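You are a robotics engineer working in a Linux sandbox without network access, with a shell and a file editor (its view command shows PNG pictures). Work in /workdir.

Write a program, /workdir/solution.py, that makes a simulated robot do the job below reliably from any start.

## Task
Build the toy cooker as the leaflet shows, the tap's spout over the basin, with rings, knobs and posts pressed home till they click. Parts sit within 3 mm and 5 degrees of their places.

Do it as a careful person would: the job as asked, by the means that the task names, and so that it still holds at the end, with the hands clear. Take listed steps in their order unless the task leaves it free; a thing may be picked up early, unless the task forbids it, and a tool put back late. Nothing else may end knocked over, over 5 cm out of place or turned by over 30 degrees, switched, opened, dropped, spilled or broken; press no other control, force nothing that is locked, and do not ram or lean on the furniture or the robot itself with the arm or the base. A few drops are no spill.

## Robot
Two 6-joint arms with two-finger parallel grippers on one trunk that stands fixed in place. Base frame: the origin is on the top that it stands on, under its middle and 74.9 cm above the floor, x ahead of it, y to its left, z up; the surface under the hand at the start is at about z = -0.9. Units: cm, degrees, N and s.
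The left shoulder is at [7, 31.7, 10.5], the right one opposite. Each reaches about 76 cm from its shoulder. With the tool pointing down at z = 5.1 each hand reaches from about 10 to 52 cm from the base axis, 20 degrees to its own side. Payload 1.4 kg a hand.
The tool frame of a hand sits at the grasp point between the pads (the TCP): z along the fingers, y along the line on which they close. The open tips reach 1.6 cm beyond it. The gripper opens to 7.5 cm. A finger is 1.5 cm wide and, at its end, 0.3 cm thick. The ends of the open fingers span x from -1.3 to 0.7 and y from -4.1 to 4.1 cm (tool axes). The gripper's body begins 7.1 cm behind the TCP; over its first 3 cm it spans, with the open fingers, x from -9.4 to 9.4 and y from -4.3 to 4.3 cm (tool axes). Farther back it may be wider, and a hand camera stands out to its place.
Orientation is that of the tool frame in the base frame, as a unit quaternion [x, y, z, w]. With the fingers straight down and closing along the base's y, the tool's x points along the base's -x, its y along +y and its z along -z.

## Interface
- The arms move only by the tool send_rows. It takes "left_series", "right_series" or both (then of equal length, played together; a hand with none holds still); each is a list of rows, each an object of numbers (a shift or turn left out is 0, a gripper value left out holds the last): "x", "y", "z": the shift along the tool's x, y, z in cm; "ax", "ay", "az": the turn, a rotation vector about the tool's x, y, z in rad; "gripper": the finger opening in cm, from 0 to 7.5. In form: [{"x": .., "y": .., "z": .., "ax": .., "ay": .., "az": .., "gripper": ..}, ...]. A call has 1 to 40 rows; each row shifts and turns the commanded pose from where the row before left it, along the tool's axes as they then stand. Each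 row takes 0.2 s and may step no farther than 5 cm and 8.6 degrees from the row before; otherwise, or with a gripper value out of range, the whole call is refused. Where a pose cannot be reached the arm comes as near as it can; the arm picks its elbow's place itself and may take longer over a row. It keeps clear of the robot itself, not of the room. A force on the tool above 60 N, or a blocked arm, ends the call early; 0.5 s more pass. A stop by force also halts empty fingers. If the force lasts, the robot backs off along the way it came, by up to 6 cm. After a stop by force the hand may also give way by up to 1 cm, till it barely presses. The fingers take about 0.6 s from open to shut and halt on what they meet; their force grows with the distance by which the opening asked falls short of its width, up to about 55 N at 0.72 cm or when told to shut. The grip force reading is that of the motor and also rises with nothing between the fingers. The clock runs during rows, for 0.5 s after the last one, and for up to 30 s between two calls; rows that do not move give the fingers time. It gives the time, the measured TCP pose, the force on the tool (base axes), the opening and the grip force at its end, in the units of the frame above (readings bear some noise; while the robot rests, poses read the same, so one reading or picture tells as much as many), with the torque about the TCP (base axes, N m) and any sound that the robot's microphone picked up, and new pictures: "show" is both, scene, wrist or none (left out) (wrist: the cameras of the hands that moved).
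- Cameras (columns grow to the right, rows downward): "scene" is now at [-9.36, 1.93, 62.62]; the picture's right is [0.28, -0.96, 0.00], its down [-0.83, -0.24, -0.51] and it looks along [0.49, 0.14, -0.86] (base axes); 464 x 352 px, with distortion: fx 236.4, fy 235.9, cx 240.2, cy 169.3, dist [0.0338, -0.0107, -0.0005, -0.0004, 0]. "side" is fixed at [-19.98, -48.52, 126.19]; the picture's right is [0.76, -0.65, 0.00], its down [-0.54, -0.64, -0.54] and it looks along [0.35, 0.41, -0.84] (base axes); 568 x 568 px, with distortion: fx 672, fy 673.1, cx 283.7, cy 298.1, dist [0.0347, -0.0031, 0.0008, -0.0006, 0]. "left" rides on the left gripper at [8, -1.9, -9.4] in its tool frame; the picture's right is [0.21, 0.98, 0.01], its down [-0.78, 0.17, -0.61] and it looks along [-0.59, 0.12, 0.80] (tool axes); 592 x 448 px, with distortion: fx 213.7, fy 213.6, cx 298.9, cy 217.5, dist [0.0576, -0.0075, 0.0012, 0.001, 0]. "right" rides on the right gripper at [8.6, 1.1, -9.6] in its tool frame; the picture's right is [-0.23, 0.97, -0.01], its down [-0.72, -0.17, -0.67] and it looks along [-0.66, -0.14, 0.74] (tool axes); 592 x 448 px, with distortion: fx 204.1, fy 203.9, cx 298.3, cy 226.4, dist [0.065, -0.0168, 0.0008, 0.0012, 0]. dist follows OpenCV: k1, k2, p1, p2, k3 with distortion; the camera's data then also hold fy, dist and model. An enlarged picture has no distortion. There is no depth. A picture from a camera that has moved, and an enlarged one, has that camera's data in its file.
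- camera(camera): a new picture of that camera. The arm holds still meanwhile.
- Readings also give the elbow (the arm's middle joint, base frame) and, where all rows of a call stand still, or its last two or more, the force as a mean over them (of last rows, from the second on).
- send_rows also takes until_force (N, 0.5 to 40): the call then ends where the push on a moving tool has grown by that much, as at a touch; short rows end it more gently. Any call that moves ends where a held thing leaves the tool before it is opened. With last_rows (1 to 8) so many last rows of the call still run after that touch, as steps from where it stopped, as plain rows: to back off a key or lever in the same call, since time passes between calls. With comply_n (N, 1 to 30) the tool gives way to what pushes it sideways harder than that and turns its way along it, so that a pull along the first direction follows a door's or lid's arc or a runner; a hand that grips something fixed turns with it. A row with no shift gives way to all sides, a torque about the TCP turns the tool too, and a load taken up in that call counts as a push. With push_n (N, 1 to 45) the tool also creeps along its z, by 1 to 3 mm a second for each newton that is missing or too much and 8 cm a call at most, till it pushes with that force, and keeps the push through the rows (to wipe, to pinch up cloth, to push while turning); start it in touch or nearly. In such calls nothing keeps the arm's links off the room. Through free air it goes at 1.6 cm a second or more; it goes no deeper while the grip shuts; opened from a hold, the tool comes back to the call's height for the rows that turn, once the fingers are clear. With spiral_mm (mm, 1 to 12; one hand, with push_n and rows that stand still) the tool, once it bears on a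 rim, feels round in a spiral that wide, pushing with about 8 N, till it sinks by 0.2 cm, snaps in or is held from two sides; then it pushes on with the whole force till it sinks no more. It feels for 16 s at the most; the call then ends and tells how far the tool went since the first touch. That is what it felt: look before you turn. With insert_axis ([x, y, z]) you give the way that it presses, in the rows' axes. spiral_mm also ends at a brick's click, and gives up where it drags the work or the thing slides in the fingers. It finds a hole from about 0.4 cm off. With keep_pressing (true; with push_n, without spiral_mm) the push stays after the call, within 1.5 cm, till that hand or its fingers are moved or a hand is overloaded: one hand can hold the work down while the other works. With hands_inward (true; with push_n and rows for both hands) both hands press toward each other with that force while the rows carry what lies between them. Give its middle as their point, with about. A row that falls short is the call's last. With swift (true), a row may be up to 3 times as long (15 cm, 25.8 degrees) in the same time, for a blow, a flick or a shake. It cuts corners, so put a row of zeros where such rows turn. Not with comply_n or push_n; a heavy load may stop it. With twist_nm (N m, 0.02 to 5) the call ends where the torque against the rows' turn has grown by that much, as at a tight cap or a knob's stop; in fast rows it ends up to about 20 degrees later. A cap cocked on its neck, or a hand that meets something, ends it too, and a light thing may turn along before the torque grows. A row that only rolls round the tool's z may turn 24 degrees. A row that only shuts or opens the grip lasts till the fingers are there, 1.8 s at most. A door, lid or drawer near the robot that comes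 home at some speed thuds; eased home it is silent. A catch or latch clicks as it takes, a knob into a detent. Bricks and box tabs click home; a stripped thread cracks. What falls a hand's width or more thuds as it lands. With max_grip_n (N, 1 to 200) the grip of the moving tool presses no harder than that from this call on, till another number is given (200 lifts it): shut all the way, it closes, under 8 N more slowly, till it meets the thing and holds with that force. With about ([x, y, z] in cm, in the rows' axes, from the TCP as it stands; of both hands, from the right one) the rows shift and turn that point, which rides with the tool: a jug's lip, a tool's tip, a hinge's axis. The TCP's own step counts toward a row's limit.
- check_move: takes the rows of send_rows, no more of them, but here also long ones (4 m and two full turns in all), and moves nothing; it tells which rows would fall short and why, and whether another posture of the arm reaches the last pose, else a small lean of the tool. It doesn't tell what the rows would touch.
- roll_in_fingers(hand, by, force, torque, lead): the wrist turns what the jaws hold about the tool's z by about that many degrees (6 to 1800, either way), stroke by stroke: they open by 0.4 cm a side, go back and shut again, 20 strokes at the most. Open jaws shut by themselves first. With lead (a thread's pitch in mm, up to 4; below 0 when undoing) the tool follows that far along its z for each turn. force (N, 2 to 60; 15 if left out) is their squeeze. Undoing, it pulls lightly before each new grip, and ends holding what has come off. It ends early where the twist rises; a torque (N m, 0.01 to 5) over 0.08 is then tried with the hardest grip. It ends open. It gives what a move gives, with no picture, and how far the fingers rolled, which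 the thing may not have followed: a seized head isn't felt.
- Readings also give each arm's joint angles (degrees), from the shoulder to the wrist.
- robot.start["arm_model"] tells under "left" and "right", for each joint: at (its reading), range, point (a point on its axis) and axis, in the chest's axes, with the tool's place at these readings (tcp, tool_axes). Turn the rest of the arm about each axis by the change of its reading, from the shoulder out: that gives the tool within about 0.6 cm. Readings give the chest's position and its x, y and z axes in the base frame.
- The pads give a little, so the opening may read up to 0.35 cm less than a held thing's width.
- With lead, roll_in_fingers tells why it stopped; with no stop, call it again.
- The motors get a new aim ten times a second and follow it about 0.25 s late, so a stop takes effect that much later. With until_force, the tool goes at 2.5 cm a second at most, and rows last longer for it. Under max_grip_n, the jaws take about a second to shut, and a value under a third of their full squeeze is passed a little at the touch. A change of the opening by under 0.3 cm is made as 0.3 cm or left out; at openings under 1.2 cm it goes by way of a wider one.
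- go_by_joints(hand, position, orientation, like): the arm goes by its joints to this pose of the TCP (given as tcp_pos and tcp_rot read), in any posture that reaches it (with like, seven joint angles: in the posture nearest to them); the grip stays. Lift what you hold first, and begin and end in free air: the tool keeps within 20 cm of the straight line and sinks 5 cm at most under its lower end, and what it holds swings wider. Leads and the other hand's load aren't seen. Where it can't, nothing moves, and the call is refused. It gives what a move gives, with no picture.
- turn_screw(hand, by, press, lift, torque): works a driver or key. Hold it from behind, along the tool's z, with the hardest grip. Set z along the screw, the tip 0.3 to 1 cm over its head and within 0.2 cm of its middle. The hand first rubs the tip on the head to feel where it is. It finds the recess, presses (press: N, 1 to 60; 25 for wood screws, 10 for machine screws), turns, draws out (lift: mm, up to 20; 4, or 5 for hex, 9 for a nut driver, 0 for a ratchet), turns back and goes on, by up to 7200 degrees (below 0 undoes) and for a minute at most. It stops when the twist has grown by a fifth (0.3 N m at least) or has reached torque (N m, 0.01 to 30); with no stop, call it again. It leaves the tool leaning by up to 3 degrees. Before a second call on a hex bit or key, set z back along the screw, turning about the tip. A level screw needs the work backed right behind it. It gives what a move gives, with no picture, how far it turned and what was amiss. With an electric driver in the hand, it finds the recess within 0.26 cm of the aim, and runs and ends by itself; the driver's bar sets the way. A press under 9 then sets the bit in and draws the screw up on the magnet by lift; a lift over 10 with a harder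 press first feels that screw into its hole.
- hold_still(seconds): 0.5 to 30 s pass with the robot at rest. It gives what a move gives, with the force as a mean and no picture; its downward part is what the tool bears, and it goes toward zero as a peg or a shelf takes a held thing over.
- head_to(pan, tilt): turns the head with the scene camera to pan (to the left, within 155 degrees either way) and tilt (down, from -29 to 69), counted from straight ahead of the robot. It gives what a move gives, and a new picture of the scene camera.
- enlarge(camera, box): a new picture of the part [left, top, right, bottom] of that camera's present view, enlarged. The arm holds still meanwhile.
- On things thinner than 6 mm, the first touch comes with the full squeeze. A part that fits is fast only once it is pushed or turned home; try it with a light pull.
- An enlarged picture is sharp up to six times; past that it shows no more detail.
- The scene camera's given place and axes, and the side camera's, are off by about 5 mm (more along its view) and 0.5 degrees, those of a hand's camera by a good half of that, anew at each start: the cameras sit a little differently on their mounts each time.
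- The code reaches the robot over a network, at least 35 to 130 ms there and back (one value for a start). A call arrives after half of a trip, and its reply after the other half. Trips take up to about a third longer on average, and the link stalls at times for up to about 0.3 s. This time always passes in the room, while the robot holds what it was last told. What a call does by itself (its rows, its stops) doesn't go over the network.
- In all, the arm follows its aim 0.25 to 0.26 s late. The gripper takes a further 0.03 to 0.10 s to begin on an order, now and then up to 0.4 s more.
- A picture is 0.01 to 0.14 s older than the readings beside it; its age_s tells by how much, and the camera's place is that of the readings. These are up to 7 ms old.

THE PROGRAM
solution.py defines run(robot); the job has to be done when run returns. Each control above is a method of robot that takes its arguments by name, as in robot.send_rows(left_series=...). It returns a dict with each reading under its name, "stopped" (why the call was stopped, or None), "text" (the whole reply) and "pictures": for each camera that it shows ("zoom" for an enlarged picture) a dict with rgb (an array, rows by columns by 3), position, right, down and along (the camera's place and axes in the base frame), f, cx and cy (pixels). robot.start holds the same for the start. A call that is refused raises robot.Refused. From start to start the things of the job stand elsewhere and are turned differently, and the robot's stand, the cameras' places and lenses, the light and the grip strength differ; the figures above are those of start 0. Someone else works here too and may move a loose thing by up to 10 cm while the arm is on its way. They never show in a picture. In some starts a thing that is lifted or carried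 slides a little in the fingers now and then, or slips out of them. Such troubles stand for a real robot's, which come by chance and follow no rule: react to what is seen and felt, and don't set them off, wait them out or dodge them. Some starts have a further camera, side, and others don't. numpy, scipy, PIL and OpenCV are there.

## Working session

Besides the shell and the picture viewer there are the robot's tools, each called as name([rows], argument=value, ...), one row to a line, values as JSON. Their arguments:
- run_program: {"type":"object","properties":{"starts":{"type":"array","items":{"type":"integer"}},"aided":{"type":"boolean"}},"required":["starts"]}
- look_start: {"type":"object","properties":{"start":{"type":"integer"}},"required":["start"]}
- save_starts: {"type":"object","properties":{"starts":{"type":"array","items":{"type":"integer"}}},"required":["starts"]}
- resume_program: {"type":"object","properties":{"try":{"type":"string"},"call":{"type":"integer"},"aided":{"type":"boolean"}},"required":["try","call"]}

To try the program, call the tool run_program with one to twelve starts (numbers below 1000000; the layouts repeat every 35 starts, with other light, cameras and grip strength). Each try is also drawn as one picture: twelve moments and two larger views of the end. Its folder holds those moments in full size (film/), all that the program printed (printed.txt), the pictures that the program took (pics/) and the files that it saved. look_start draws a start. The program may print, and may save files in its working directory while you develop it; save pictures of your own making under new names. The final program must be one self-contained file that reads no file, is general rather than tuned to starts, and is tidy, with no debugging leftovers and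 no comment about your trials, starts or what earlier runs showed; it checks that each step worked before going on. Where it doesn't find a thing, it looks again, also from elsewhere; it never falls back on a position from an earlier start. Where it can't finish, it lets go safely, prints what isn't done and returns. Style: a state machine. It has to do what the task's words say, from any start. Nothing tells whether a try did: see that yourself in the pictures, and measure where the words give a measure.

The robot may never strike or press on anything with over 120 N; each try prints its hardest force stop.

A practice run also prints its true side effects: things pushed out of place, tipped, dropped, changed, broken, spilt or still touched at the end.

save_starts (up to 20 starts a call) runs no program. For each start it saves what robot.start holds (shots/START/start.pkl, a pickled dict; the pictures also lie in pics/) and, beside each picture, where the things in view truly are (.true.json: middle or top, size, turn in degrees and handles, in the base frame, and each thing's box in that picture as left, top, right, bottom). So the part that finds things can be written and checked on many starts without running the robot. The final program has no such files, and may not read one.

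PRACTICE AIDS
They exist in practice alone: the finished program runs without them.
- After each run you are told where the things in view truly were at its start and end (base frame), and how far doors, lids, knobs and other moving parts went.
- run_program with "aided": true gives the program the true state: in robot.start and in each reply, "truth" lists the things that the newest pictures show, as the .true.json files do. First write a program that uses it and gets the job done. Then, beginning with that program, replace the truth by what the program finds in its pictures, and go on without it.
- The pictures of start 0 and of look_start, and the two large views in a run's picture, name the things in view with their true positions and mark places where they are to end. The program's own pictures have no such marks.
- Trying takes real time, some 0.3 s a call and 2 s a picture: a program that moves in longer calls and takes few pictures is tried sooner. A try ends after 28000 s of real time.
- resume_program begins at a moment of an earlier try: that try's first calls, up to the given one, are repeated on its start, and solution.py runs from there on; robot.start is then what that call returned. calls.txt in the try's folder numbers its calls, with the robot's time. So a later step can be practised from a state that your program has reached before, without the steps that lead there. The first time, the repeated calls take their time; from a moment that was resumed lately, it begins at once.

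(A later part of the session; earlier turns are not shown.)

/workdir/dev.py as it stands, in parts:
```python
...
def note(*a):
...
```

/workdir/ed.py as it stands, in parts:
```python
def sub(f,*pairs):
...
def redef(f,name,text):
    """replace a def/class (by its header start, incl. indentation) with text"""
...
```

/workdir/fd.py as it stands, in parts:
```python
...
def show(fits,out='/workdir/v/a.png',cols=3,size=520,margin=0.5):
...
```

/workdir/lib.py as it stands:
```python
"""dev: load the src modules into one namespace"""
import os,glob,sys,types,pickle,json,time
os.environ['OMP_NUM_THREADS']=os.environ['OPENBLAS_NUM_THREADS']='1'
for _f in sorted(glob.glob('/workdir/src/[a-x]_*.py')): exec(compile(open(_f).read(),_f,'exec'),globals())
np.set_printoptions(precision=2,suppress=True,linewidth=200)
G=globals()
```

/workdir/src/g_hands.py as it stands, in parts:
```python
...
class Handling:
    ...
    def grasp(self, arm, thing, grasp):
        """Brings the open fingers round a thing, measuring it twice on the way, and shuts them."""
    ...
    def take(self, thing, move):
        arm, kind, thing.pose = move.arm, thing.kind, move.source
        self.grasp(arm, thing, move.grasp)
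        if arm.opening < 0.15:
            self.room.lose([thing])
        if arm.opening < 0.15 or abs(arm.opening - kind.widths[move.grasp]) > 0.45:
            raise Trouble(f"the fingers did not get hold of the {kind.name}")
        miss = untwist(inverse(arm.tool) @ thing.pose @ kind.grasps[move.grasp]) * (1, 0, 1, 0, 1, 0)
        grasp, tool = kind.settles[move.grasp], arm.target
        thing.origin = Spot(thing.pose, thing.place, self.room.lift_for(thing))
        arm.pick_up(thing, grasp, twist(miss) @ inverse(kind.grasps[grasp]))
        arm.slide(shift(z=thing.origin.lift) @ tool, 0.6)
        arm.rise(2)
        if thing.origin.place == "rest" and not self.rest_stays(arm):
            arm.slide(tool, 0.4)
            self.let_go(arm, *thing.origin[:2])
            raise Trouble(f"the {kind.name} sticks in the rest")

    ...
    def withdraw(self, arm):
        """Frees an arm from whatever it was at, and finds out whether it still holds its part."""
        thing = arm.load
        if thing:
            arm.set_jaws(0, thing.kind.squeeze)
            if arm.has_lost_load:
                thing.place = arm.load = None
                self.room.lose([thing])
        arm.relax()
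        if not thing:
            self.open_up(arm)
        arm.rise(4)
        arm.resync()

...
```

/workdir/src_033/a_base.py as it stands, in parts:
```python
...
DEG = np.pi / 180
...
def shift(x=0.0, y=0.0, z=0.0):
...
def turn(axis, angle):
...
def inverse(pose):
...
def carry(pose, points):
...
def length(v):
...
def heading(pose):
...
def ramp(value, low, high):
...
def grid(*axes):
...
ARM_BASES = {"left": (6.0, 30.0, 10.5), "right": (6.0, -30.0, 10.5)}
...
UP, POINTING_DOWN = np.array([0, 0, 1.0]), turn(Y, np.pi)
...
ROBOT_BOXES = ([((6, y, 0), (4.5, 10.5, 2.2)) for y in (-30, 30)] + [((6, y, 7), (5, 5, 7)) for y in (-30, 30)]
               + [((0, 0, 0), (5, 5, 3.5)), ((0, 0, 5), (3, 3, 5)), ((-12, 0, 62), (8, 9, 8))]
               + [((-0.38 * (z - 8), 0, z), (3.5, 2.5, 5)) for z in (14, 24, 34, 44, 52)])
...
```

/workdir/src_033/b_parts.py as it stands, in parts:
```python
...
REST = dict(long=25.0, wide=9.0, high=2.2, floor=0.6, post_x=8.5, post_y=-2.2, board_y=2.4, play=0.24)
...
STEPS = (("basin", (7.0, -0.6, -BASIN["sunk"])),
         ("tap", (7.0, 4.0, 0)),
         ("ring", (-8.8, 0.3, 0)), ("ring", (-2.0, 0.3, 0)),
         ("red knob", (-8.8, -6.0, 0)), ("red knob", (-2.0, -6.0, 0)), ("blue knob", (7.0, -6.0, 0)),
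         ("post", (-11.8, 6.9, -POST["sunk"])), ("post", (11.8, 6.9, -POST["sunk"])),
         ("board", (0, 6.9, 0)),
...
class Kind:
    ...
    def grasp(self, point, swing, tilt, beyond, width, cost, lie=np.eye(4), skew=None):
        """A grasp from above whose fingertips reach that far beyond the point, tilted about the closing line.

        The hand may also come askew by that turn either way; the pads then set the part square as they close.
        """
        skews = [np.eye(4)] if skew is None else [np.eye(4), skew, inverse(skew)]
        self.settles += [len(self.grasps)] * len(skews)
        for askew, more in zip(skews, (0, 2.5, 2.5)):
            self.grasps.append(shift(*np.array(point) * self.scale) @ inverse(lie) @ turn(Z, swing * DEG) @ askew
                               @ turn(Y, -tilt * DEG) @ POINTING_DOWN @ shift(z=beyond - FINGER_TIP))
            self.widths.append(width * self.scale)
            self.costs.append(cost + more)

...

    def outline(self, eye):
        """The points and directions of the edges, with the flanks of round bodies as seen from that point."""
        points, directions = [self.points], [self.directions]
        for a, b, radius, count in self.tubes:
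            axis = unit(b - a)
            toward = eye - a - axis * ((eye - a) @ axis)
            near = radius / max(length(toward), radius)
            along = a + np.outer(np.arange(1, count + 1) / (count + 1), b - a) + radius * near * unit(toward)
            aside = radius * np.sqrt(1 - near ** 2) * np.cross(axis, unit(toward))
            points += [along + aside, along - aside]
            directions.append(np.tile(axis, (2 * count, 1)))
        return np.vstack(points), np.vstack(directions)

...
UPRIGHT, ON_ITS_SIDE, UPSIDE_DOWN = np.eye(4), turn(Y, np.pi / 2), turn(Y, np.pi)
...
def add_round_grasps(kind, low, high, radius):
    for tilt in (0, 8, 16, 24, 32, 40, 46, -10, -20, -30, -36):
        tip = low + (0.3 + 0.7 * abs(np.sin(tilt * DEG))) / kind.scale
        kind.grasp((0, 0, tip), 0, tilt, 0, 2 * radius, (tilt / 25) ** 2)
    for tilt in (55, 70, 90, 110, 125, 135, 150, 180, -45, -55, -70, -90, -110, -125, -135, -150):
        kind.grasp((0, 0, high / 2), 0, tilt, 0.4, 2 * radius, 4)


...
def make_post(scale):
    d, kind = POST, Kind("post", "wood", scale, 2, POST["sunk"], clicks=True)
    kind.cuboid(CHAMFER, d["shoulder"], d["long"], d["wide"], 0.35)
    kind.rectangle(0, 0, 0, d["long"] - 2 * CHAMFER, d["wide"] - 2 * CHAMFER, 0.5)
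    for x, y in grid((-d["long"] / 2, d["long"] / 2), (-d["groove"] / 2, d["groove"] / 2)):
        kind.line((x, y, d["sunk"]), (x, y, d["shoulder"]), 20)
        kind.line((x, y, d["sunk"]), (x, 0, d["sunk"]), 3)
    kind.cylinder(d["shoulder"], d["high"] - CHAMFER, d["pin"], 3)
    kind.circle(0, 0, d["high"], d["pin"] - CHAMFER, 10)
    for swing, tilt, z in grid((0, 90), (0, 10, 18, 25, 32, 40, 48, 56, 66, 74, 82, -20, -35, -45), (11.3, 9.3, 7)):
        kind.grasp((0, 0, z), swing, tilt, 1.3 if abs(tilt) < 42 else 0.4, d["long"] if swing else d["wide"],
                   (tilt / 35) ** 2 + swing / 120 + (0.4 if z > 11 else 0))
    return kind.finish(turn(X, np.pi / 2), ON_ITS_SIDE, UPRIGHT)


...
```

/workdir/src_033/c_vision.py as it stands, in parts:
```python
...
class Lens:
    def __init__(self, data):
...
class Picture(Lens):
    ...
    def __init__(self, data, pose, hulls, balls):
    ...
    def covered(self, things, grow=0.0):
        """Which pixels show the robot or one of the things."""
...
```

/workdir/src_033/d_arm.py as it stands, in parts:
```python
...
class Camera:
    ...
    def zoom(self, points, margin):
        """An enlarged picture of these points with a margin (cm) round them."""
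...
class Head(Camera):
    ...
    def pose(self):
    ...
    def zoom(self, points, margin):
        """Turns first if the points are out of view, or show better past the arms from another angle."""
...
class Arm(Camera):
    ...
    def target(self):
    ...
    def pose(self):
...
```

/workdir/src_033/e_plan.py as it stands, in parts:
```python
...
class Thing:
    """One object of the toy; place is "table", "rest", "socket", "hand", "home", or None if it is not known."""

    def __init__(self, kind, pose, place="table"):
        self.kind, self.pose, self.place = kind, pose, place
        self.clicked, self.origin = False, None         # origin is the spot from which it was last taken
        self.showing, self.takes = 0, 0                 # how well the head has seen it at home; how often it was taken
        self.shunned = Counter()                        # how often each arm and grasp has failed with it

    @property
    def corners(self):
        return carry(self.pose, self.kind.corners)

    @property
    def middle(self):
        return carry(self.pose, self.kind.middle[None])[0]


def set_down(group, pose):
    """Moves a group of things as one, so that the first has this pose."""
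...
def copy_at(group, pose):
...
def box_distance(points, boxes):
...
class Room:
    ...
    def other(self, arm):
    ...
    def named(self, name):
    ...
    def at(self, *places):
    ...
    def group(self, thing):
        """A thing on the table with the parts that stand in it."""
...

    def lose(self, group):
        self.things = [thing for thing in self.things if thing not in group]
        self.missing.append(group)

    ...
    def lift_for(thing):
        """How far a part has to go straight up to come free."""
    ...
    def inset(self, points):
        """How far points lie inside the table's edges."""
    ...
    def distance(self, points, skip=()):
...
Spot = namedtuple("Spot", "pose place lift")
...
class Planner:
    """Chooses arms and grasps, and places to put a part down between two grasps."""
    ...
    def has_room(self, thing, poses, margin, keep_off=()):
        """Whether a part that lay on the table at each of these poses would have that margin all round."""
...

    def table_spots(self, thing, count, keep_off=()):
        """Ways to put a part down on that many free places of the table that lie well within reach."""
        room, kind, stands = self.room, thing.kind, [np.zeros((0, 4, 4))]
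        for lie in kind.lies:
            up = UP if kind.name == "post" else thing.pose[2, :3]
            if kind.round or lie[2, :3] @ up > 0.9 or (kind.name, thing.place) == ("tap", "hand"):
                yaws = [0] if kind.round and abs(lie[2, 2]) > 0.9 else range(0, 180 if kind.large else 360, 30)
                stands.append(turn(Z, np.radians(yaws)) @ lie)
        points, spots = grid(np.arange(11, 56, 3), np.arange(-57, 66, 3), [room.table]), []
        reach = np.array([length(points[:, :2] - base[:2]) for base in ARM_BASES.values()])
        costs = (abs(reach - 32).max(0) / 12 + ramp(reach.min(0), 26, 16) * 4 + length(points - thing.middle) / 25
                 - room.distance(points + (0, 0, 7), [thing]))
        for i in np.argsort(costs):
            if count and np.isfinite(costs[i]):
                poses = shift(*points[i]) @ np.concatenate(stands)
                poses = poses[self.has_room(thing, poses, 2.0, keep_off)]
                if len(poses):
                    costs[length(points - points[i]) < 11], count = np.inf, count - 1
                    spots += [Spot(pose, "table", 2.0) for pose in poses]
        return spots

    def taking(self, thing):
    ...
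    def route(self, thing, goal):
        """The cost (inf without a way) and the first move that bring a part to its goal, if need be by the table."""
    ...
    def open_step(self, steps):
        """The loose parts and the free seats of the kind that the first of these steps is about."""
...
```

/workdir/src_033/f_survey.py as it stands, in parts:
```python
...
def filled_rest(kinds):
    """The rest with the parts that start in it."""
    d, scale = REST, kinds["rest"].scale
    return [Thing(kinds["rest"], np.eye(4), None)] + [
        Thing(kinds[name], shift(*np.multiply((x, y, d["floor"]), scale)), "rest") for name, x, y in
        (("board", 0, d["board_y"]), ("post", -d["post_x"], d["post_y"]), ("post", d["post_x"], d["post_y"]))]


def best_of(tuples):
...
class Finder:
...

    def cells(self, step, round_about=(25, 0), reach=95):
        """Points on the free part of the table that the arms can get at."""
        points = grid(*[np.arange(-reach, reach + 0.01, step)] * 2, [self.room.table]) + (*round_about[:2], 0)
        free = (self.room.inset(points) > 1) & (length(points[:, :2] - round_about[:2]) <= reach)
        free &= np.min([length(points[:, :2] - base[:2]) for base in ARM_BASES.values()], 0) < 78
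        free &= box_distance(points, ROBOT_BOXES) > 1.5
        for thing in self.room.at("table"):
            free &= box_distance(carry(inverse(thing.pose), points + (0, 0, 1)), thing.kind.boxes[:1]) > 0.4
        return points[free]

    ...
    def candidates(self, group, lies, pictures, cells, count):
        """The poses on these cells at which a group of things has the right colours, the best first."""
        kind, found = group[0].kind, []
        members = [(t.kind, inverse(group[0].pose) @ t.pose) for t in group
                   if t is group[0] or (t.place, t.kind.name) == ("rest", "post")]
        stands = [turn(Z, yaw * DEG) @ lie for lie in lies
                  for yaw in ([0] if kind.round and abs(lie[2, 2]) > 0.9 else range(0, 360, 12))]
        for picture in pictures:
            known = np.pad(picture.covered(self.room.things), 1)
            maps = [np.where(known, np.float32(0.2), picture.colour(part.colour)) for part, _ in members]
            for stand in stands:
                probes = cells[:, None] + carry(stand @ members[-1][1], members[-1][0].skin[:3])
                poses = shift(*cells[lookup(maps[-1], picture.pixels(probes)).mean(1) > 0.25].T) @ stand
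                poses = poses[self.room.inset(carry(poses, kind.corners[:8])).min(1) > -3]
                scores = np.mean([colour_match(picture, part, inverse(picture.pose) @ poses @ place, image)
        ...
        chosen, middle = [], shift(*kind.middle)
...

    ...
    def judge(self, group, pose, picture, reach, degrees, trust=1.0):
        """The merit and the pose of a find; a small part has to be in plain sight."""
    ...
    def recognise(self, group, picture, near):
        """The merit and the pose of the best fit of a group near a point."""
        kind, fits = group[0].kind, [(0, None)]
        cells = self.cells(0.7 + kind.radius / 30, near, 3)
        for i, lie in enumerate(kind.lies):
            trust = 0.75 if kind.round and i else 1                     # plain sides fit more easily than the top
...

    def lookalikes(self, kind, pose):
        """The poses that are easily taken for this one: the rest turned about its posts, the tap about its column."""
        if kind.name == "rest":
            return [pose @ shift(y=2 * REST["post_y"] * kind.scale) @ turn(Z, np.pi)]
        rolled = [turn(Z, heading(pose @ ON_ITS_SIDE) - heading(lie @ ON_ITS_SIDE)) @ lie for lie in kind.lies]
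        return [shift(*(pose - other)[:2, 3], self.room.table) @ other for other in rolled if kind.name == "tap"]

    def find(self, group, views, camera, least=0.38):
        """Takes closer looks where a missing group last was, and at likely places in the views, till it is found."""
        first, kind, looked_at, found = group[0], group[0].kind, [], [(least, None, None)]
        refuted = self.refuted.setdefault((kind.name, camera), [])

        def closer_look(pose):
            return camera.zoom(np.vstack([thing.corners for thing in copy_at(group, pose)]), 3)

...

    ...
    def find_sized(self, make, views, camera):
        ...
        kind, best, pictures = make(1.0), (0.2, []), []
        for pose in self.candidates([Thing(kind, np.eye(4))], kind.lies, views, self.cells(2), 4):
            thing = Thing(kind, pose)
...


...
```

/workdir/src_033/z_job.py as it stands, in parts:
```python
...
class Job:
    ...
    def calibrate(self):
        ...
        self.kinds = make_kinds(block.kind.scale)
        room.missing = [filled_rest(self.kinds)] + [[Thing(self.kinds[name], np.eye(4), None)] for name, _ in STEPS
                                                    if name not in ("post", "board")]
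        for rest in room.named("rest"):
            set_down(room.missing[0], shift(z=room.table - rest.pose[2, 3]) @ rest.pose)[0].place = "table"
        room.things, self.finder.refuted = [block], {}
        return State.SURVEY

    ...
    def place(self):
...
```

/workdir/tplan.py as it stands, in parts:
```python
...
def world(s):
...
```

```bash
cd /workdir && ./py <<'E'
from ed import *
sub('b','''    for tilt in (55, 70, 90, 110, 125, 135, 150, 180, -45, -55, -70, -90, -110, -125, -135, -150):
        kind.grasp((0, 0, high / 2), 0, tilt, 0.4, 2 * radius, 4)
''','''    for tilt in (45, 90, 180, -35, -90, -125):                          # these roll it over, a quarter turn at a time
        kind.grasp((0, 0, high / 2), 0, tilt, 0.3, 2 * radius, 3, skew=turn(Y, 10 * DEG) if tilt % 90 else None)
''','''        The hand may also come askew by that turn either way; the pads then set the part square as they close.
''','''        The hand may also come askew by that turn either way; the pads or the table then set the part square.
''')
E
cat > tflat.py <<'E'
from tplan import *
name=sys.argv[1].replace('_',' '); lie=int(sys.argv[2]); rng=np.random.default_rng(1); out=[]
for s in map(int,sys.argv[3:]):
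    room,K,sc=world(s); pl=Planner(room)
    for i,(n,p) in enumerate(STEPS):
        loose,goals=pl.open_step(STEPS[i:]); t=loose[0]
        if n==name: break
        t.pose=goals[0].pose; t.place='home'
    c=t.pose[:2,3].copy(); t.place='table'; k=0
    while k<3:
        P=shift(*c+rng.normal(0,10,2),room.table)@turn(Z,rng.uniform(0,6.3))@t.kind.lies[lie]
        if not pl.has_room(t,P[None],0.)[0]: continue
        k+=1; t.pose=P; t0=time.time(); o=''
        for _ in range(4):
            cost,m=pl.route(t,goals[0])
            if not m: o+='*%d'%np.isfinite(pl.taking(t).costs).sum(); break
            o+='%s%.0f/g%d '%(m.target.place[0],cost,m.grasp)
            if m.target.place=='home': break
            t.pose=m.target.pose
        out.append(o+'(%.0fs)'%(time.time()-t0))
print(name,lie,' | '.join(out))
E
export OMP_NUM_THREADS=1; (timeout 550 python3 tflat.py blue_knob 2 3 8 & timeout 550 python3 tflat.py post 0 3 8 12 16 17 21 & wait)
```

```text
post 0 h8/g70 (2s) | h9/g70 (2s) | h9/g70 (2s) | t13/g83 h0/g7 (2s) | t13/g83 h0/g7 (2s) | t15/g70 h0/g7 (2s) | *0(0s) | *0(0s) | h9/g70 (2s) | *0(0s) | *1(6s) | t20/g73 h1/g10 (2s) | *0(0s) | *0(0s) | t17/g72 h0/g7 (2s) | *0(0s) | *1(6s) | t14/g83 h1/g4 (2s)
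blue knob 2 t20/g21 h9/g13 (7s) | t27/g21 t16/g19 h9/g13 (20s) | t20/g21 h9/g13 (7s) | t21/g21 h10/g13 (7s) | t20/g21 h10/g13 (7s) | t20/g21 h10/g13 (7s)
```

```bash
cd /workdir && ./py <<'E'
from ed import *
sub('b','''    for swing, tilt, z in grid((0, 90), (0, 10, 18, 25, 32, 40, 48, 56, 66, 74, 82, -20, -35, -45), (11.3, 9.3, 7)):
''','''    tilts = 0, 10, 18, 25, 32, 40, 48, 56, 66, 74, 82, 125, -20, -35, -45, -60, -90
    for swing, tilt, z in grid((0, 90), tilts, (11.3, 9.3, 7)):
''','''                   (tilt / 35) ** 2 + swing / 120 + (0.4 if z > 11 else 0))''','''                   min((tilt / 35) ** 2, 5.5) + swing / 120 + (0.4 if z > 11 else 0))''',
'''    def outline(self, eye):''','''    def stands(self, lies, step):
        """The ways in which the part can lie like this, that many degrees apart."""
        return [turn(Z, yaw * DEG) @ lie for lie in lies
                for yaw in range(0, 360 // (len(self.twins) if abs(lie[2, 2]) > 0.9 else 1) - 5, step)]

    def outline(self, eye):''')
redef('e','    def table_spots','''
    def table_spots(self, thing, count, keep_off=()):
        """Ways to put a part down on that many free places of the table that lie well within reach."""
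        room, kind = self.room, thing.kind
        stands = kind.stands([lie for lie in kind.lies if lie[2, :3] @ thing.pose[2, :3] > 0.9 or lie[2, 2] > 0.9
                              or kind.round or (kind.name, thing.place) == ("tap", "hand")], 30)
        points, spots = grid(np.arange(11, 56, 3), np.arange(-57, 66, 3), [room.table]), []
        reach = np.array([length(points[:, :2] - base[:2]) for base in ARM_BASES.values()])
        costs = (abs(reach - 32).max(0) / 12 + ramp(reach.min(0), 26, 16) * 4 + length(points - thing.middle) / 25
                 - room.distance(points + (0, 0, 7), [thing]))
        for i in np.argsort(costs):
            if stands and count and np.isfinite(costs[i]):
                poses = shift(*points[i]) @ np.array(stands)
                poses = poses[self.has_room(thing, poses, 2.0, keep_off)]
                if len(poses):
                    costs[length(points - points[i]) < 11], count = np.inf, count - 1
                    spots += [Spot(pose, "table", 2.0) for pose in poses]
        return spots
''')
sub('f','''        stands = [turn(Z, yaw * DEG) @ lie for lie in lies
                  for yaw in ([0] if kind.round and abs(lie[2, 2]) > 0.9 else range(0, 360, 12))]
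''','''        stands = kind.stands(lies, 12)
''')
E
grep -n "Kind(\"" src/b_parts.py | cut -c1-110; export OMP_NUM_THREADS=1; (timeout 550 python3 tflat.py post 1 3 8 12 16 17 21 & timeout 550 python3 tflat.py post 0 3 8 12 16 17 21 & wait)
```

```text
156:    d, kind = BLOCK, Kind("block", "wood", scale)
190:    d, kind = BASIN, Kind("basin", "metal", scale, 24, BASIN["sunk"], 0.4, squeeze=20)
203:    d, kind = RING, Kind("ring", "striped", scale, 24, 0.95, clicks=True)
226:    d, kind = TAP, Kind("tap", "metal", scale, 1, TAP["sunk"], 0.7, squeeze=35)
263:    d, kind = POST, Kind("post", "wood", scale, 2, POST["sunk"], clicks=True)
279:    d, kind = BOARD, Kind("board", "teal", scale, 2, POST["shoulder"] - POST["sunk"], 1.5)
289:    d, kind = PLANK, Kind("plank", "red", scale, 2, POST["high"] - POST["shoulder"])
302:    d, kind = REST, Kind("rest", "grey", scale)
312:    d, kind = LEAFLET, Kind("leaflet", "grey", scale)
post 1 t12/g44 h1/g55 (2s) | t12/g44 h1/g55 (2s) | t12/g44 h1/g55 (2s) | t21/g50 h6/g22 (2s) | t12/g44 h1/g7 (2s) | *0(0s) | t20/g32 h5/g43 (2s) | h6/g22 (0s) | h6/g22 (0s) | t12/g44 h1/g7 (3s) | t27/g50 t12/g44 h1/g7 (10s) | t12/g44 h1/g7 (3s) | *0(0s) | t14/g47 h0/g7 (2s) | t12/g44 h1/g7 (2s) | t23/g34 h7/g25 (5s) | t12/g44 h1/g55 (2s) | t22/g49 h7/g23 (4s)
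post 0 h8/g79 (2s) | h9/g79 (2s) | h9/g79 (2s) | t13/g95 h0/g7 (2s) | t13/g95 h0/g7 (2s) | t15/g79 h0/g7 (2s) | t22/g101 h6/g94 (3s) | t22/g101 h6/g94 (2s) | h9/g79 (2s) | t25/g86 h9/g76 (4s) | t25/g83 h9/g76 (4s) | t20/g82 h1/g10 (3s) | t23/g101 h7/g95 (2s) | t23/g101 h7/g95 (2s) | t17/g81 h0/g7 (2s) | t27/g86 h9/g78 (4s) | t26/g101 h9/g78 (5s) | t14/g95 h1/g4 (2s)
```

```bash
cd /workdir && ./py <<'E'
from ed import *
sub('e','''    """One object of the toy; place is "table", "rest", "socket", "hand", "home", or None if it is not known."""''',
'''    """One object of the toy; its place is "table" (lying loose), "rest", "socket", "hand" or "home"."""''',
'''        self.clicked, self.origin = False, None         # origin is the spot from which it was last taken
''','''        self.origin = self.goal = None                  # the spots from and to which it was last carried
        self.clicked, self.haunts = False, []           # the poses and places at which to look first if it is missing
''','''    def lose(self, group):
        self.things''','''    def lose(self, group, *haunts):
        group[0].haunts = haunts or [(group[0].pose, group[0].place)]
        self.things''')
sub('g','''        thing.origin = Spot(thing.pose, thing.place, self.room.lift_for(thing))
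''','''        thing.origin, thing.goal = Spot(thing.pose, thing.place, self.room.lift_for(thing)), move.target
''','''                thing.place = arm.load = None
                self.room.lose([thing])
''','''                arm.load = None
                self.room.lose([thing], thing.origin[:2], (thing.goal.pose, thing.goal.place.replace("home", "socket")))
''')
sub('z','''        room.missing = [filled_rest(self.kinds)] + [[Thing(self.kinds[name], np.eye(4), None)] for name, _ in STEPS
                                                    if name not in ("post", "board")]
        for rest in room.named("rest"):
            set_down(room.missing[0], shift(z=room.table - rest.pose[2, 3]) @ rest.pose)[0].place = "table"
''','''        rest = filled_rest(self.kinds)
        rest[0].haunts = [(shift(z=room.table - old.pose[2, 3]) @ old.pose, "table") for old in room.named("rest")]
        room.missing = [rest] + [[Thing(self.kinds[name])] for name, _ in STEPS if name not in ("post", "board")]
''')
sub('e','def __init__(self, kind, pose, place="table"):','def __init__(self, kind, pose=np.eye(4), place="table"):')
sub('f','''    return [Thing(kinds["rest"], np.eye(4), None)] + [''','''    return [Thing(kinds["rest"])] + [''','[Thing(kind, np.eye(4))]','[Thing(kind)]',
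'''            known = np.pad(picture.covered(self.room.things), 1)
''','''            known = np.pad(picture.covered([t for t in self.room.things if t not in self.perches(group[0])]), 1)
''','''        cells = self.cells(0.7 + kind.radius / 30, near, 3)
''','''        cells = self.cells(0.7 + kind.radius / 30, near, 3, self.perches(group[0]))
''')
redef('f','    def cells','''
    def perches(self, thing):
        """The things on which a part may have fallen."""
        return [other for other in self.room.named("block") + self.room.named("rest")
                if thing.origin and other.kind.colour != thing.kind.colour]

    def cells(self, step, round_about=(25, 0), reach=95, perches=()):
        """Points that the arms can get at, on the free part of the table and on top of those things."""
        points = grid(*[np.arange(-reach, reach + 0.01, step)] * 2, [self.room.table]) + (*round_about[:2], 0)
        free = (self.room.inset(points) > 1) & (length(points[:, :2] - round_about[:2]) <= reach)
        free &= np.min([length(points[:, :2] - base[:2]) for base in ARM_BASES.values()], 0) < 78
        free &= box_distance(points, ROBOT_BOXES) > 1.5
        for thing in self.room.at("table"):
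            under = box_distance(carry(inverse(thing.pose), points + (0, 0, 1)), thing.kind.boxes[:1]) < 0.4
            points[under, 2] = thing.corners[:8, 2].max()
            free &= ~under | (thing in perches)
        return points[free]
''')
redef('f','    def lookalikes','''
    def lookalikes(self, kind, pose):
        """The poses that are easily taken for this one: turned end for end, or rolled about the long axis."""
        if kind.name == "rest":
            return [pose @ shift(y=2 * REST["post_y"] * kind.scale) @ turn(Z, np.pi)]
        if kind.name == "post" and pose[2, 2] < 0.5:
            middle = pose @ shift(*kind.middle)
            floor = middle[:3, 3] - UP * (abs(pose[2, :2]) @ kind.boxes[0][1][:2])
            return [shift(*floor) @ turn(Z, heading(pose @ ON_ITS_SIDE) - heading(lie @ ON_ITS_SIDE) + yaw) @ lie
                    for lie in kind.lies[:2] for yaw in (0, np.pi)]
        rolled = [turn(Z, heading(pose @ ON_ITS_SIDE) - heading(lie @ ON_ITS_SIDE)) @ lie for lie in kind.lies]
        return [shift(*(pose - other)[:2, 3], self.room.table) @ other for other in rolled if kind.name == "tap"]
''')
redef('f','    def find(','''
    def find(self, group, views, camera):
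        """Takes closer looks where a missing group last was, and at likely places in the views, till it is found."""
        first, kind, looked_at = group[0], group[0].kind, []
        least, area = (0.62, (first.middle, 33)) if kind.name == "post" else (0.38, ())     # floors are of wood too
        found, refuted = [(least, None, None)], self.refuted.setdefault((kind.name, camera), [])

        def closer_look(pose):
            return camera.zoom(np.vstack([thing.corners for thing in copy_at(group, pose)]), 3)

        for pose, place in first.haunts * (camera.name == "scene"):
            found.append((*self.judge(group, pose, closer_look(pose), 0.6, 4), place))
            note("  recall", kind.name, "%.2f" % found[-1][0])  #D
        cells = self.cells(0.8 + kind.radius / 18, *area, perches=self.perches(first))
        for pose in self.candidates(group, kind.lies, views, cells, 60):
            middle = Thing(kind, pose).middle
            if len(looked_at) == 4 or best_of(found)[0] > least + 0.17:
                break
            if all(length(middle - point) > 3 for point in refuted + looked_at):
                looked_at.append(middle)
                found.append((*self.recognise(group, closer_look(pose), middle), "table"))
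                note("  look", kind.name, middle[:2], "%.2f" % found[-1][0])  #D
                if found[-1][0] < least - 0.1:
                    refuted.append(middle)
        _, pose, place = best_of(found)
        if place:
            first.place = place
            self.room.missing.remove(group)
            self.room.things += set_down(group, pose)
            note("FOUND", kind.name, first.middle, "%.2f" % _, first.pose[2, :3], place)  #D
''')
E
grep -n "place" src/f_survey.py src/c_vision.py | grep -v "#D" | cut -c1-140 | head -30; ./mm 3 420 runs/034_start191/film/$(ls runs/034_start191/film | tail -1) runs/034_start200/film/$(ls runs/034_start200/film | tail -1) runs/034_start206/film/$(ls runs/034_start206/film | tail -1)
```

```text
src/f_survey.py:84:                   if t is group[0] or (t.place, t.kind.name) == ("rest", "post")]
src/f_survey.py:93:                scores = np.mean([colour_match(picture, part, inverse(picture.pose) @ poses @ place, image)
src/f_survey.py:94:                                  for (part, place), image in zip(members, maps)], 0)
src/f_survey.py:116:        plays += [leaning(t, 0.06, 2 if t.kind.name == "board" else 0.3) for t in things[1:] if t.place == "rest"]
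src/f_survey.py:136:        """How well those of these parts that are in view show at their places on the block."""
src/f_survey.py:175:        """Takes closer looks where a missing group last was, and at likely places in the views, till it is found."""
src/f_survey.py:183:        for pose, place in first.haunts * (camera.name == "scene"):
src/f_survey.py:184:            found.append((*self.judge(group, pose, closer_look(pose), 0.6, 4), place))
src/f_survey.py:197:        _, pose, place = best_of(found)
src/f_survey.py:198:        if place:
src/f_survey.py:199:            first.place = place
src/f_survey.py:236:    BLOCK_SPREADS = np.array([2, 2, 0.6, 2 * DEG, 0.03])                # place, heading, size
src/c_vision.py:303:        if thing.kind.name != "tap" or thing.place == "socket":
```

View /workdir/v/a.png

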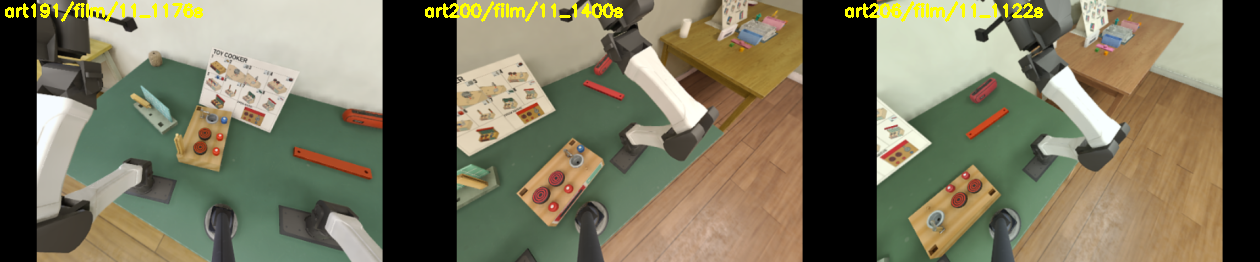

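```bash
cd /workdir && grep -n "def perches" -A5 src/f_survey.py && ./py <<'E'
from ed import *
redef('f','    def perches','''
    def perches(self, thing):
        """The things on top of which a part that has fallen may lie and show."""
        return self.room.named("rest" if thing.kind.name == "post" else "block") * thing.fallen
''')
sub('e','''        self.clicked, self.haunts = False, []           # the poses and places at which to look first if it is missing
''','''        self.haunts = []                                # the poses and places at which to look first if it is missing
        self.clicked = self.fallen = False
''')
sub('g','''                arm.load = None
                self.room.lose([thing], thing''','''                arm.load, thing.fallen = None, True
                self.room.lose([thing], thing''')
sub('f','''            found.append((*self.judge(group, pose, closer_look(pose), 0.6, 4), place))
''','''            first.place = place
            found.append((*self.judge(group, pose, closer_look(pose), 0.6, 4), place))
''','''        cells = self.cells(0.8 + kind.radius / 18, *area, perches=self.perches(first))
''','''        first.place, cells = "table", self.cells(0.8 + kind.radius / 18, *area, perches=self.perches(first))
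''')
E
python3 build.py dev; python3 lint.py; for s in 191 200 206 196 178 202 197; do echo -n "$s: "; grep -E "DROP" runs/034_start$s/notes.txt | tail -1 | cut -c1-12 | tr '\n' ' '; c=$(grep DROP runs/034_start$s/notes.txt | tail -1 | sed 's/\[\([0-9]*\).*/\1/'); ls runs/034_start$s/st | awk -v c=$c '{n=substr($1,1,4)+0} n>=c&&n<c+20' | tr '\n' ' '; echo; done
```

```text
35:    def perches(self, thing):
36-        """The things on which a part may have fallen."""
37-        return [other for other in self.room.named("block") + self.room.named("rest")
38-                if thing.origin and other.kind.colour != thing.kind.colour]
39-
40-    def cells(self, step, round_about=(25, 0), reach=95, perches=()):
2746 lines
undefined STOP in snapshot
undefined RESUME in run
undefined PATCH in run
191: [685 116] DR 0688_RECOVER.pkl 0693_SURVEY.pkl 0704_REVIEW.pkl 
200: [560 71] DRO 0563_RECOVER.pkl 0568_SURVEY.pkl 0574_EXPLORE.pkl 
206: [519 89] DRO 0522_RECOVER.pkl 0527_SURVEY.pkl 0533_EXPLORE.pkl 
196: [553 76] DRO 0556_RECOVER.pkl 0561_SURVEY.pkl 0570_REVIEW.pkl 0571_ARRANGE.pkl 0571_CHOOSE.pkl 0571_TAKE.pkl 
178: [639 75] DRO 0642_RECOVER.pkl 0647_SURVEY.pkl 0656_REVIEW.pkl 0658_ARRANGE.pkl 0658_CHOOSE.pkl 0658_TAKE.pkl 
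202: [603 72] DRO 0606_RECOVER.pkl 0611_SURVEY.pkl 
197: [416 131] DR 0419_RECOVER.pkl 0424_SURVEY.pkl 0435_EXPLORE.pkl 
```

```bash
cd /workdir && ls && wc -l src/* && diff -r src src_033 | head -300
```

```text
an4.py
an4b.py
an4c.py
brk.py
build.py
cal1.pkl
cal2.pkl
cal4.pkl
calib1.py
calib2.py
calib3.py
calib4.py
calib5.py
col.py
dev.py
drop.py
e1.py
e2.py
e3.py
ed.py
exp1.py
exp2.py
exp3.py
exp4.py
exp5.py
fd.py
io_.py
kin.py
lib.py
lint.py
mc
mm
mont.py
nt
pa.py
pics
py
r.py
reach.py
rp.py
runs
shots
solution.py
src
src_014
src_015
src_016
src_018
src_022
src_029
src_031
src_033
start0
stiff.py
t1.py
t2.py
t3.py
t4.py
t5.py
tatt.py
tdiag.py
tdiag2.py
tend.py
tf.py
tflat.py
tj.py
tleaf.py
tmp
tmv.py
tpall
tplan.py
tq.py
tq2.py
tr.py
trall
treal.py
treg.py
tseat.py
tself.py
tsnd.py
tsurv0.py
ttap.py
ttap2.py
ttap3.py
ttapplan.py
v
vis0.py
why.py
x1.py
x2.py
x3.py
x4.py
x5.py
xl.py
   206 src/a_base.py
   332 src/b_parts.py
   312 src/c_vision.py
   339 src/d_arm.py
   524 src/e_plan.py
   324 src/f_survey.py
   306 src/g_hands.py
   317 src/z_job.py
  2660 total
diff -r src/b_parts.py src_033/b_parts.py
85c85
<         The hand may also come askew by that turn either way; the pads or the table then set the part square.
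---
>         The hand may also come askew by that turn either way; the pads then set the part square as they close.
117,121d116
<     def stands(self, lies, step):
<         """The ways in which the part can lie like this, that many degrees apart."""
<         return [turn(Z, yaw * DEG) @ lie for lie in lies
<                 for yaw in range(0, 360 // (len(self.twins) if abs(lie[2, 2]) > 0.9 else 1) - 5, step)]
< 
185,186c180,181
<     for tilt in (45, 90, 180, -35, -90, -125):                          # these roll it over, a quarter turn at a time
<         kind.grasp((0, 0, high / 2), 0, tilt, 0.3, 2 * radius, 3, skew=turn(Y, 10 * DEG) if tilt % 90 else None)
---
>     for tilt in (55, 70, 90, 110, 125, 135, 150, 180, -45, -55, -70, -90, -110, -125, -135, -150):
>         kind.grasp((0, 0, high / 2), 0, tilt, 0.4, 2 * radius, 4)
271,272c266
<     tilts = 0, 10, 18, 25, 32, 40, 48, 56, 66, 74, 82, 125, -20, -35, -45, -60, -90
<     for swing, tilt, z in grid((0, 90), tilts, (11.3, 9.3, 7)):
---
>     for swing, tilt, z in grid((0, 90), (0, 10, 18, 25, 32, 40, 48, 56, 66, 74, 82, -20, -35, -45), (11.3, 9.3, 7)):
274c268
<                    min((tilt / 35) ** 2, 5.5) + swing / 120 + (0.4 if z > 11 else 0))
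---
>                    (tilt / 35) ** 2 + swing / 120 + (0.4 if z > 11 else 0))
diff -r src/e_plan.py src_033/e_plan.py
6c6
<     """One object of the toy; its place is "table" (lying loose), "rest", "socket", "hand" or "home"."""
---
>     """One object of the toy; place is "table", "rest", "socket", "hand", "home", or None if it is not known."""
8c8
<     def __init__(self, kind, pose=np.eye(4), place="table"):
---
>     def __init__(self, kind, pose, place="table"):
10,12c10
<         self.origin = self.goal = None                  # the spots from and to which it was last carried
<         self.haunts = []                                # the poses and places at which to look first if it is missing
<         self.clicked = self.fallen = False
---
>         self.clicked, self.origin = False, None         # origin is the spot from which it was last taken
74,75c72
<     def lose(self, group, *haunts):
<         group[0].haunts = haunts or [(group[0].pose, group[0].place)]
---
>     def lose(self, group):
293,295c290,295
<         room, kind = self.room, thing.kind
<         stands = kind.stands([lie for lie in kind.lies if lie[2, :3] @ thing.pose[2, :3] > 0.9 or lie[2, 2] > 0.9
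<                               or kind.round or (kind.name, thing.place) == ("tap", "hand")], 30)
---
>         room, kind, stands = self.room, thing.kind, [np.zeros((0, 4, 4))]
>         for lie in kind.lies:
>             up = UP if kind.name == "post" else thing.pose[2, :3]
>             if kind.round or lie[2, :3] @ up > 0.9 or (kind.name, thing.place) == ("tap", "hand"):
>                 yaws = [0] if kind.round and abs(lie[2, 2]) > 0.9 else range(0, 180 if kind.large else 360, 30)
>                 stands.append(turn(Z, np.radians(yaws)) @ lie)
301,302c301,302
<             if stands and count and np.isfinite(costs[i]):
<                 poses = shift(*points[i]) @ np.array(stands)
---
>             if count and np.isfinite(costs[i]):
>                 poses = shift(*points[i]) @ np.concatenate(stands)
diff -r src/f_survey.py src_033/f_survey.py
8c8
<     return [Thing(kinds["rest"])] + [
---
>     return [Thing(kinds["rest"], np.eye(4), None)] + [
35,40c35,36
<     def perches(self, thing):
<         """The things on top of which a part that has fallen may lie and show."""
<         return self.room.named("rest" if thing.kind.name == "post" else "block") * thing.fallen
< 
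<     def cells(self, step, round_about=(25, 0), reach=95, perches=()):
<         """Points that the arms can get at, on the free part of the table and on top of those things."""
---
>     def cells(self, step, round_about=(25, 0), reach=95):
>         """Points on the free part of the table that the arms can get at."""
46,48c42
<             under = box_distance(carry(inverse(thing.pose), points + (0, 0, 1)), thing.kind.boxes[:1]) < 0.4
<             points[under, 2] = thing.corners[:8, 2].max()
<             free &= ~under | (thing in perches)
---
>             free &= box_distance(carry(inverse(thing.pose), points + (0, 0, 1)), thing.kind.boxes[:1]) > 0.4
84c78,79
<         stands = kind.stands(lies, 12)
---
>         stands = [turn(Z, yaw * DEG) @ lie for lie in lies
>                   for yaw in ([0] if kind.round and abs(lie[2, 2]) > 0.9 else range(0, 360, 12))]
86c81
<             known = np.pad(picture.covered([t for t in self.room.things if t not in self.perches(group[0])]), 1)
---
>             known = np.pad(picture.covered(self.room.things), 1)
150c145
<         cells = self.cells(0.7 + kind.radius / 30, near, 3, self.perches(group[0]))
---
>         cells = self.cells(0.7 + kind.radius / 30, near, 3)
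162c157
<         """The poses that are easily taken for this one: turned end for end, or rolled about the long axis."""
---
>         """The poses that are easily taken for this one: the rest turned about its posts, the tap about its column."""
165,169d159
<         if kind.name == "post" and pose[2, 2] < 0.5:
<             middle = pose @ shift(*kind.middle)
<             floor = middle[:3, 3] - UP * (abs(pose[2, :2]) @ kind.boxes[0][1][:2])
<             return [shift(*floor) @ turn(Z, heading(pose @ ON_ITS_SIDE) - heading(lie @ ON_ITS_SIDE) + yaw) @ lie
<                     for lie in kind.lies[:2] for yaw in (0, np.pi)]
173c163
<     def find(self, group, views, camera):
---
>     def find(self, group, views, camera, least=0.38):
175,177c165,166
<         first, kind, looked_at = group[0], group[0].kind, []
<         least, area = (0.62, (first.middle, 33)) if kind.name == "post" else (0.38, ())     # floors are of wood too
<         found, refuted = [(least, None, None)], self.refuted.setdefault((kind.name, camera), [])
---
>         first, kind, looked_at, found = group[0], group[0].kind, [], [(least, None, None)]
>         refuted = self.refuted.setdefault((kind.name, camera), [])
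182,184c171,172
<         for pose, place in first.haunts * (camera.name == "scene"):
<             first.place = place
<             found.append((*self.judge(group, pose, closer_look(pose), 0.6, 4), place))
---
>         if first.place and camera.name == "scene":
>             found.append((*self.judge(group, first.pose, closer_look(first.pose), 0.6, 4), first.place))
186,187c174
<         first.place, cells = "table", self.cells(0.8 + kind.radius / 18, *area, perches=self.perches(first))
<         for pose in self.candidates(group, kind.lies, views, cells, 60):
---
>         for pose in self.candidates(group, kind.lies, views, self.cells(0.8 + kind.radius / 18), 60):
189c176
<             if len(looked_at) == 4 or best_of(found)[0] > least + 0.17:
---
>             if len(looked_at) == 4 or found[-1][0] > 0.55:
202c189
<             note("FOUND", kind.name, first.middle, "%.2f" % _, first.pose[2, :3], place)  #D
---
>             note("FOUND", kind.name, first.middle[:2], "%.2f" % _, first.pose[2, :3])  #D
212c199
<         for pose in self.candidates([Thing(kind)], kind.lies, views, self.cells(2), 4):
---
>         for pose in self.candidates([Thing(kind, np.eye(4))], kind.lies, views, self.cells(2), 4):
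diff -r src/g_hands.py src_033/g_hands.py
59c59
<         if np.dot(gap(expected, thing.pose), (1, 4)) > (3.5 if np.isfinite(cost) else 1):
---
>         if np.dot(gap(expected, thing.pose), (1, 4)) > 1 and np.isinf(cost):
82c82
<         thing.origin, thing.goal = Spot(thing.pose, thing.place, self.room.lift_for(thing)), move.target
---
>         thing.origin = Spot(thing.pose, thing.place, self.room.lift_for(thing))
116,117c116,117
<                 arm.load, thing.fallen = None, True
<                 self.room.lose([thing], thing.origin[:2], (thing.goal.pose, thing.goal.place.replace("home", "socket")))
---
>                 thing.place = arm.load = None
>                 self.room.lose([thing])
diff -r src/z_job.py src_033/z_job.py
111,113c111,114
<         rest = filled_rest(self.kinds)
<         rest[0].haunts = [(shift(z=room.table - old.pose[2, 3]) @ old.pose, "table") for old in room.named("rest")]
<         room.missing = [rest] + [[Thing(self.kinds[name])] for name, _ in STEPS if name not in ("post", "board")]
---
>         room.missing = [filled_rest(self.kinds)] + [[Thing(self.kinds[name], np.eye(4), None)] for name, _ in STEPS
>                                                     if name not in ("post", "board")]
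>         for rest in room.named("rest"):
>             set_down(room.missing[0], shift(z=room.table - rest.pose[2, 3]) @ rest.pose)[0].place = "table"
```

```bash
cd /workdir && cat drop.py && cat build.py && cat pa.py && cat nt && cat r.py
```

```text
# dev only: lets chosen parts fall during their first carry
_plan={0:('basin','ring','red knob','post','plank'),1:('tap','post','plank'),2:('blue knob','ring','post2','plank')}
_n=int(os.getcwd().split('start')[-1]); _todo=list(_plan[_n%3]); _rng=np.random.default_rng(_n); _send=Arm.send
def _dropping(s,commands):
    if s.load and JOB.state.name=='PLACE' and len(commands)>9:
        name=s.load.kind.name
        if name=='post' and 'post2' in _todo and any(p.place=='home' for p in s.room.named('post')): name='post2'
        if name in _todo:
            _todo.remove(name); k=int(_rng.integers(3,7)) if _n%3<2 else int(_rng.integers(3,len(commands)-1))
            _send(s,commands[:k]); note('DROP',name,k,len(commands),s.load.middle)
            s.set_jaws(s.opening+1.5); s.set_jaws(0); commands=commands[k:k+1]
    _send(s,commands)
Arm.send=_dropping
"""build.py [dev] [extra files]: concatenates src into solution.py"""
import sys,glob
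a=sys.argv[1:]; fs=sorted(glob.glob('/workdir/src/[a-z]_*.py'))
text=''.join(open(f).read() for f in fs)
if a and a[0]=='dev': text+=''.join(open(f).read() for f in ['/workdir/dev.py']+a[1:])
else: text=''.join(l for l in text.splitlines(True) if not l.rstrip().endswith('#D'))
open('/workdir/solution.py','w').write(text); compile(text,'solution.py','exec'); print(len(text.splitlines()),'lines')
"""pa.py: helpers to get pictures + job state at a call of a run"""
from rp import *
class Run:
    def __init__(s,d):
        s.d=os.path.abspath(d if d.startswith('/') else '/workdir/runs/'+d); s.L=readlog(s.d)
        if 'restore' not in G: load()
        s.casts={}
        s.snaps=sorted(glob.glob(s.d+'/st/*.pkl'),key=lambda f:(os.path.basename(f)[:4],os.path.getmtime(f))); s.base=int(os.path.basename(s.snaps[0])[:4])
    def job(s,call):
        f=[x for x in s.snaps if int(os.path.basename(x)[:4])<=call][-1]; job=G['restore'](f,None)
        for i in range(int(os.path.basename(f)[:4])+1,call+1):
            n,k,r=s.L[i-s.base]
            for a in job.room.arms:
                if a.side+'_series' in k: a.read(r)
            if n=='head_to': job.head.given=given_pose(r['pictures']['scene'])
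        for cam in job.room.arms+[job.head]:
            if not hasattr(cam,'casts'): cam.casts=s.casts.setdefault(cam.name,[])
        return job
    def pic(s,call,job=None):
        job=job or s.job(call); n,k,r=s.L[call-s.base]; name=k.get('camera','scene')
        cam=job.head if name=='scene' else [a for a in job.room.arms if a.side==name][0]
        return cam.develop(list(withrgb(r)['pictures'].values())[0])
    def truth(s,call):
        for i in range(call-s.base,-1,-1):
            if s.L[i][2].get('truth'): return s.L[i][2]['truth']
#!/bin/bash
# nt run [from to] : condensed notes
f=/workdir/runs/$1/notes.txt
if [ -n "$2" ]; then awk -v a=$2 -v b=$3 '{n=substr($1,2)+0} n>=a&&n<=b' $f | grep -v '== ' | sed 's/  */ /g; s/\[ /[/g' | cut -c1-150
else grep -v '  enter\|  lower\|  push\|sight\|== \|at grasp\|width\|locate\|measure q\|  look\|HEARD\|SIZED\|left \[\|right \[' $f | sed 's/  */ /g; s/\[ /[/g; s/\[0. 0. 1.\]//' | cut -c1-150; fi
RESUME='/workdir/runs/031_start106/st/0746_CHOOSE.pkl'
def STOP(job): return job.troubles>3
```

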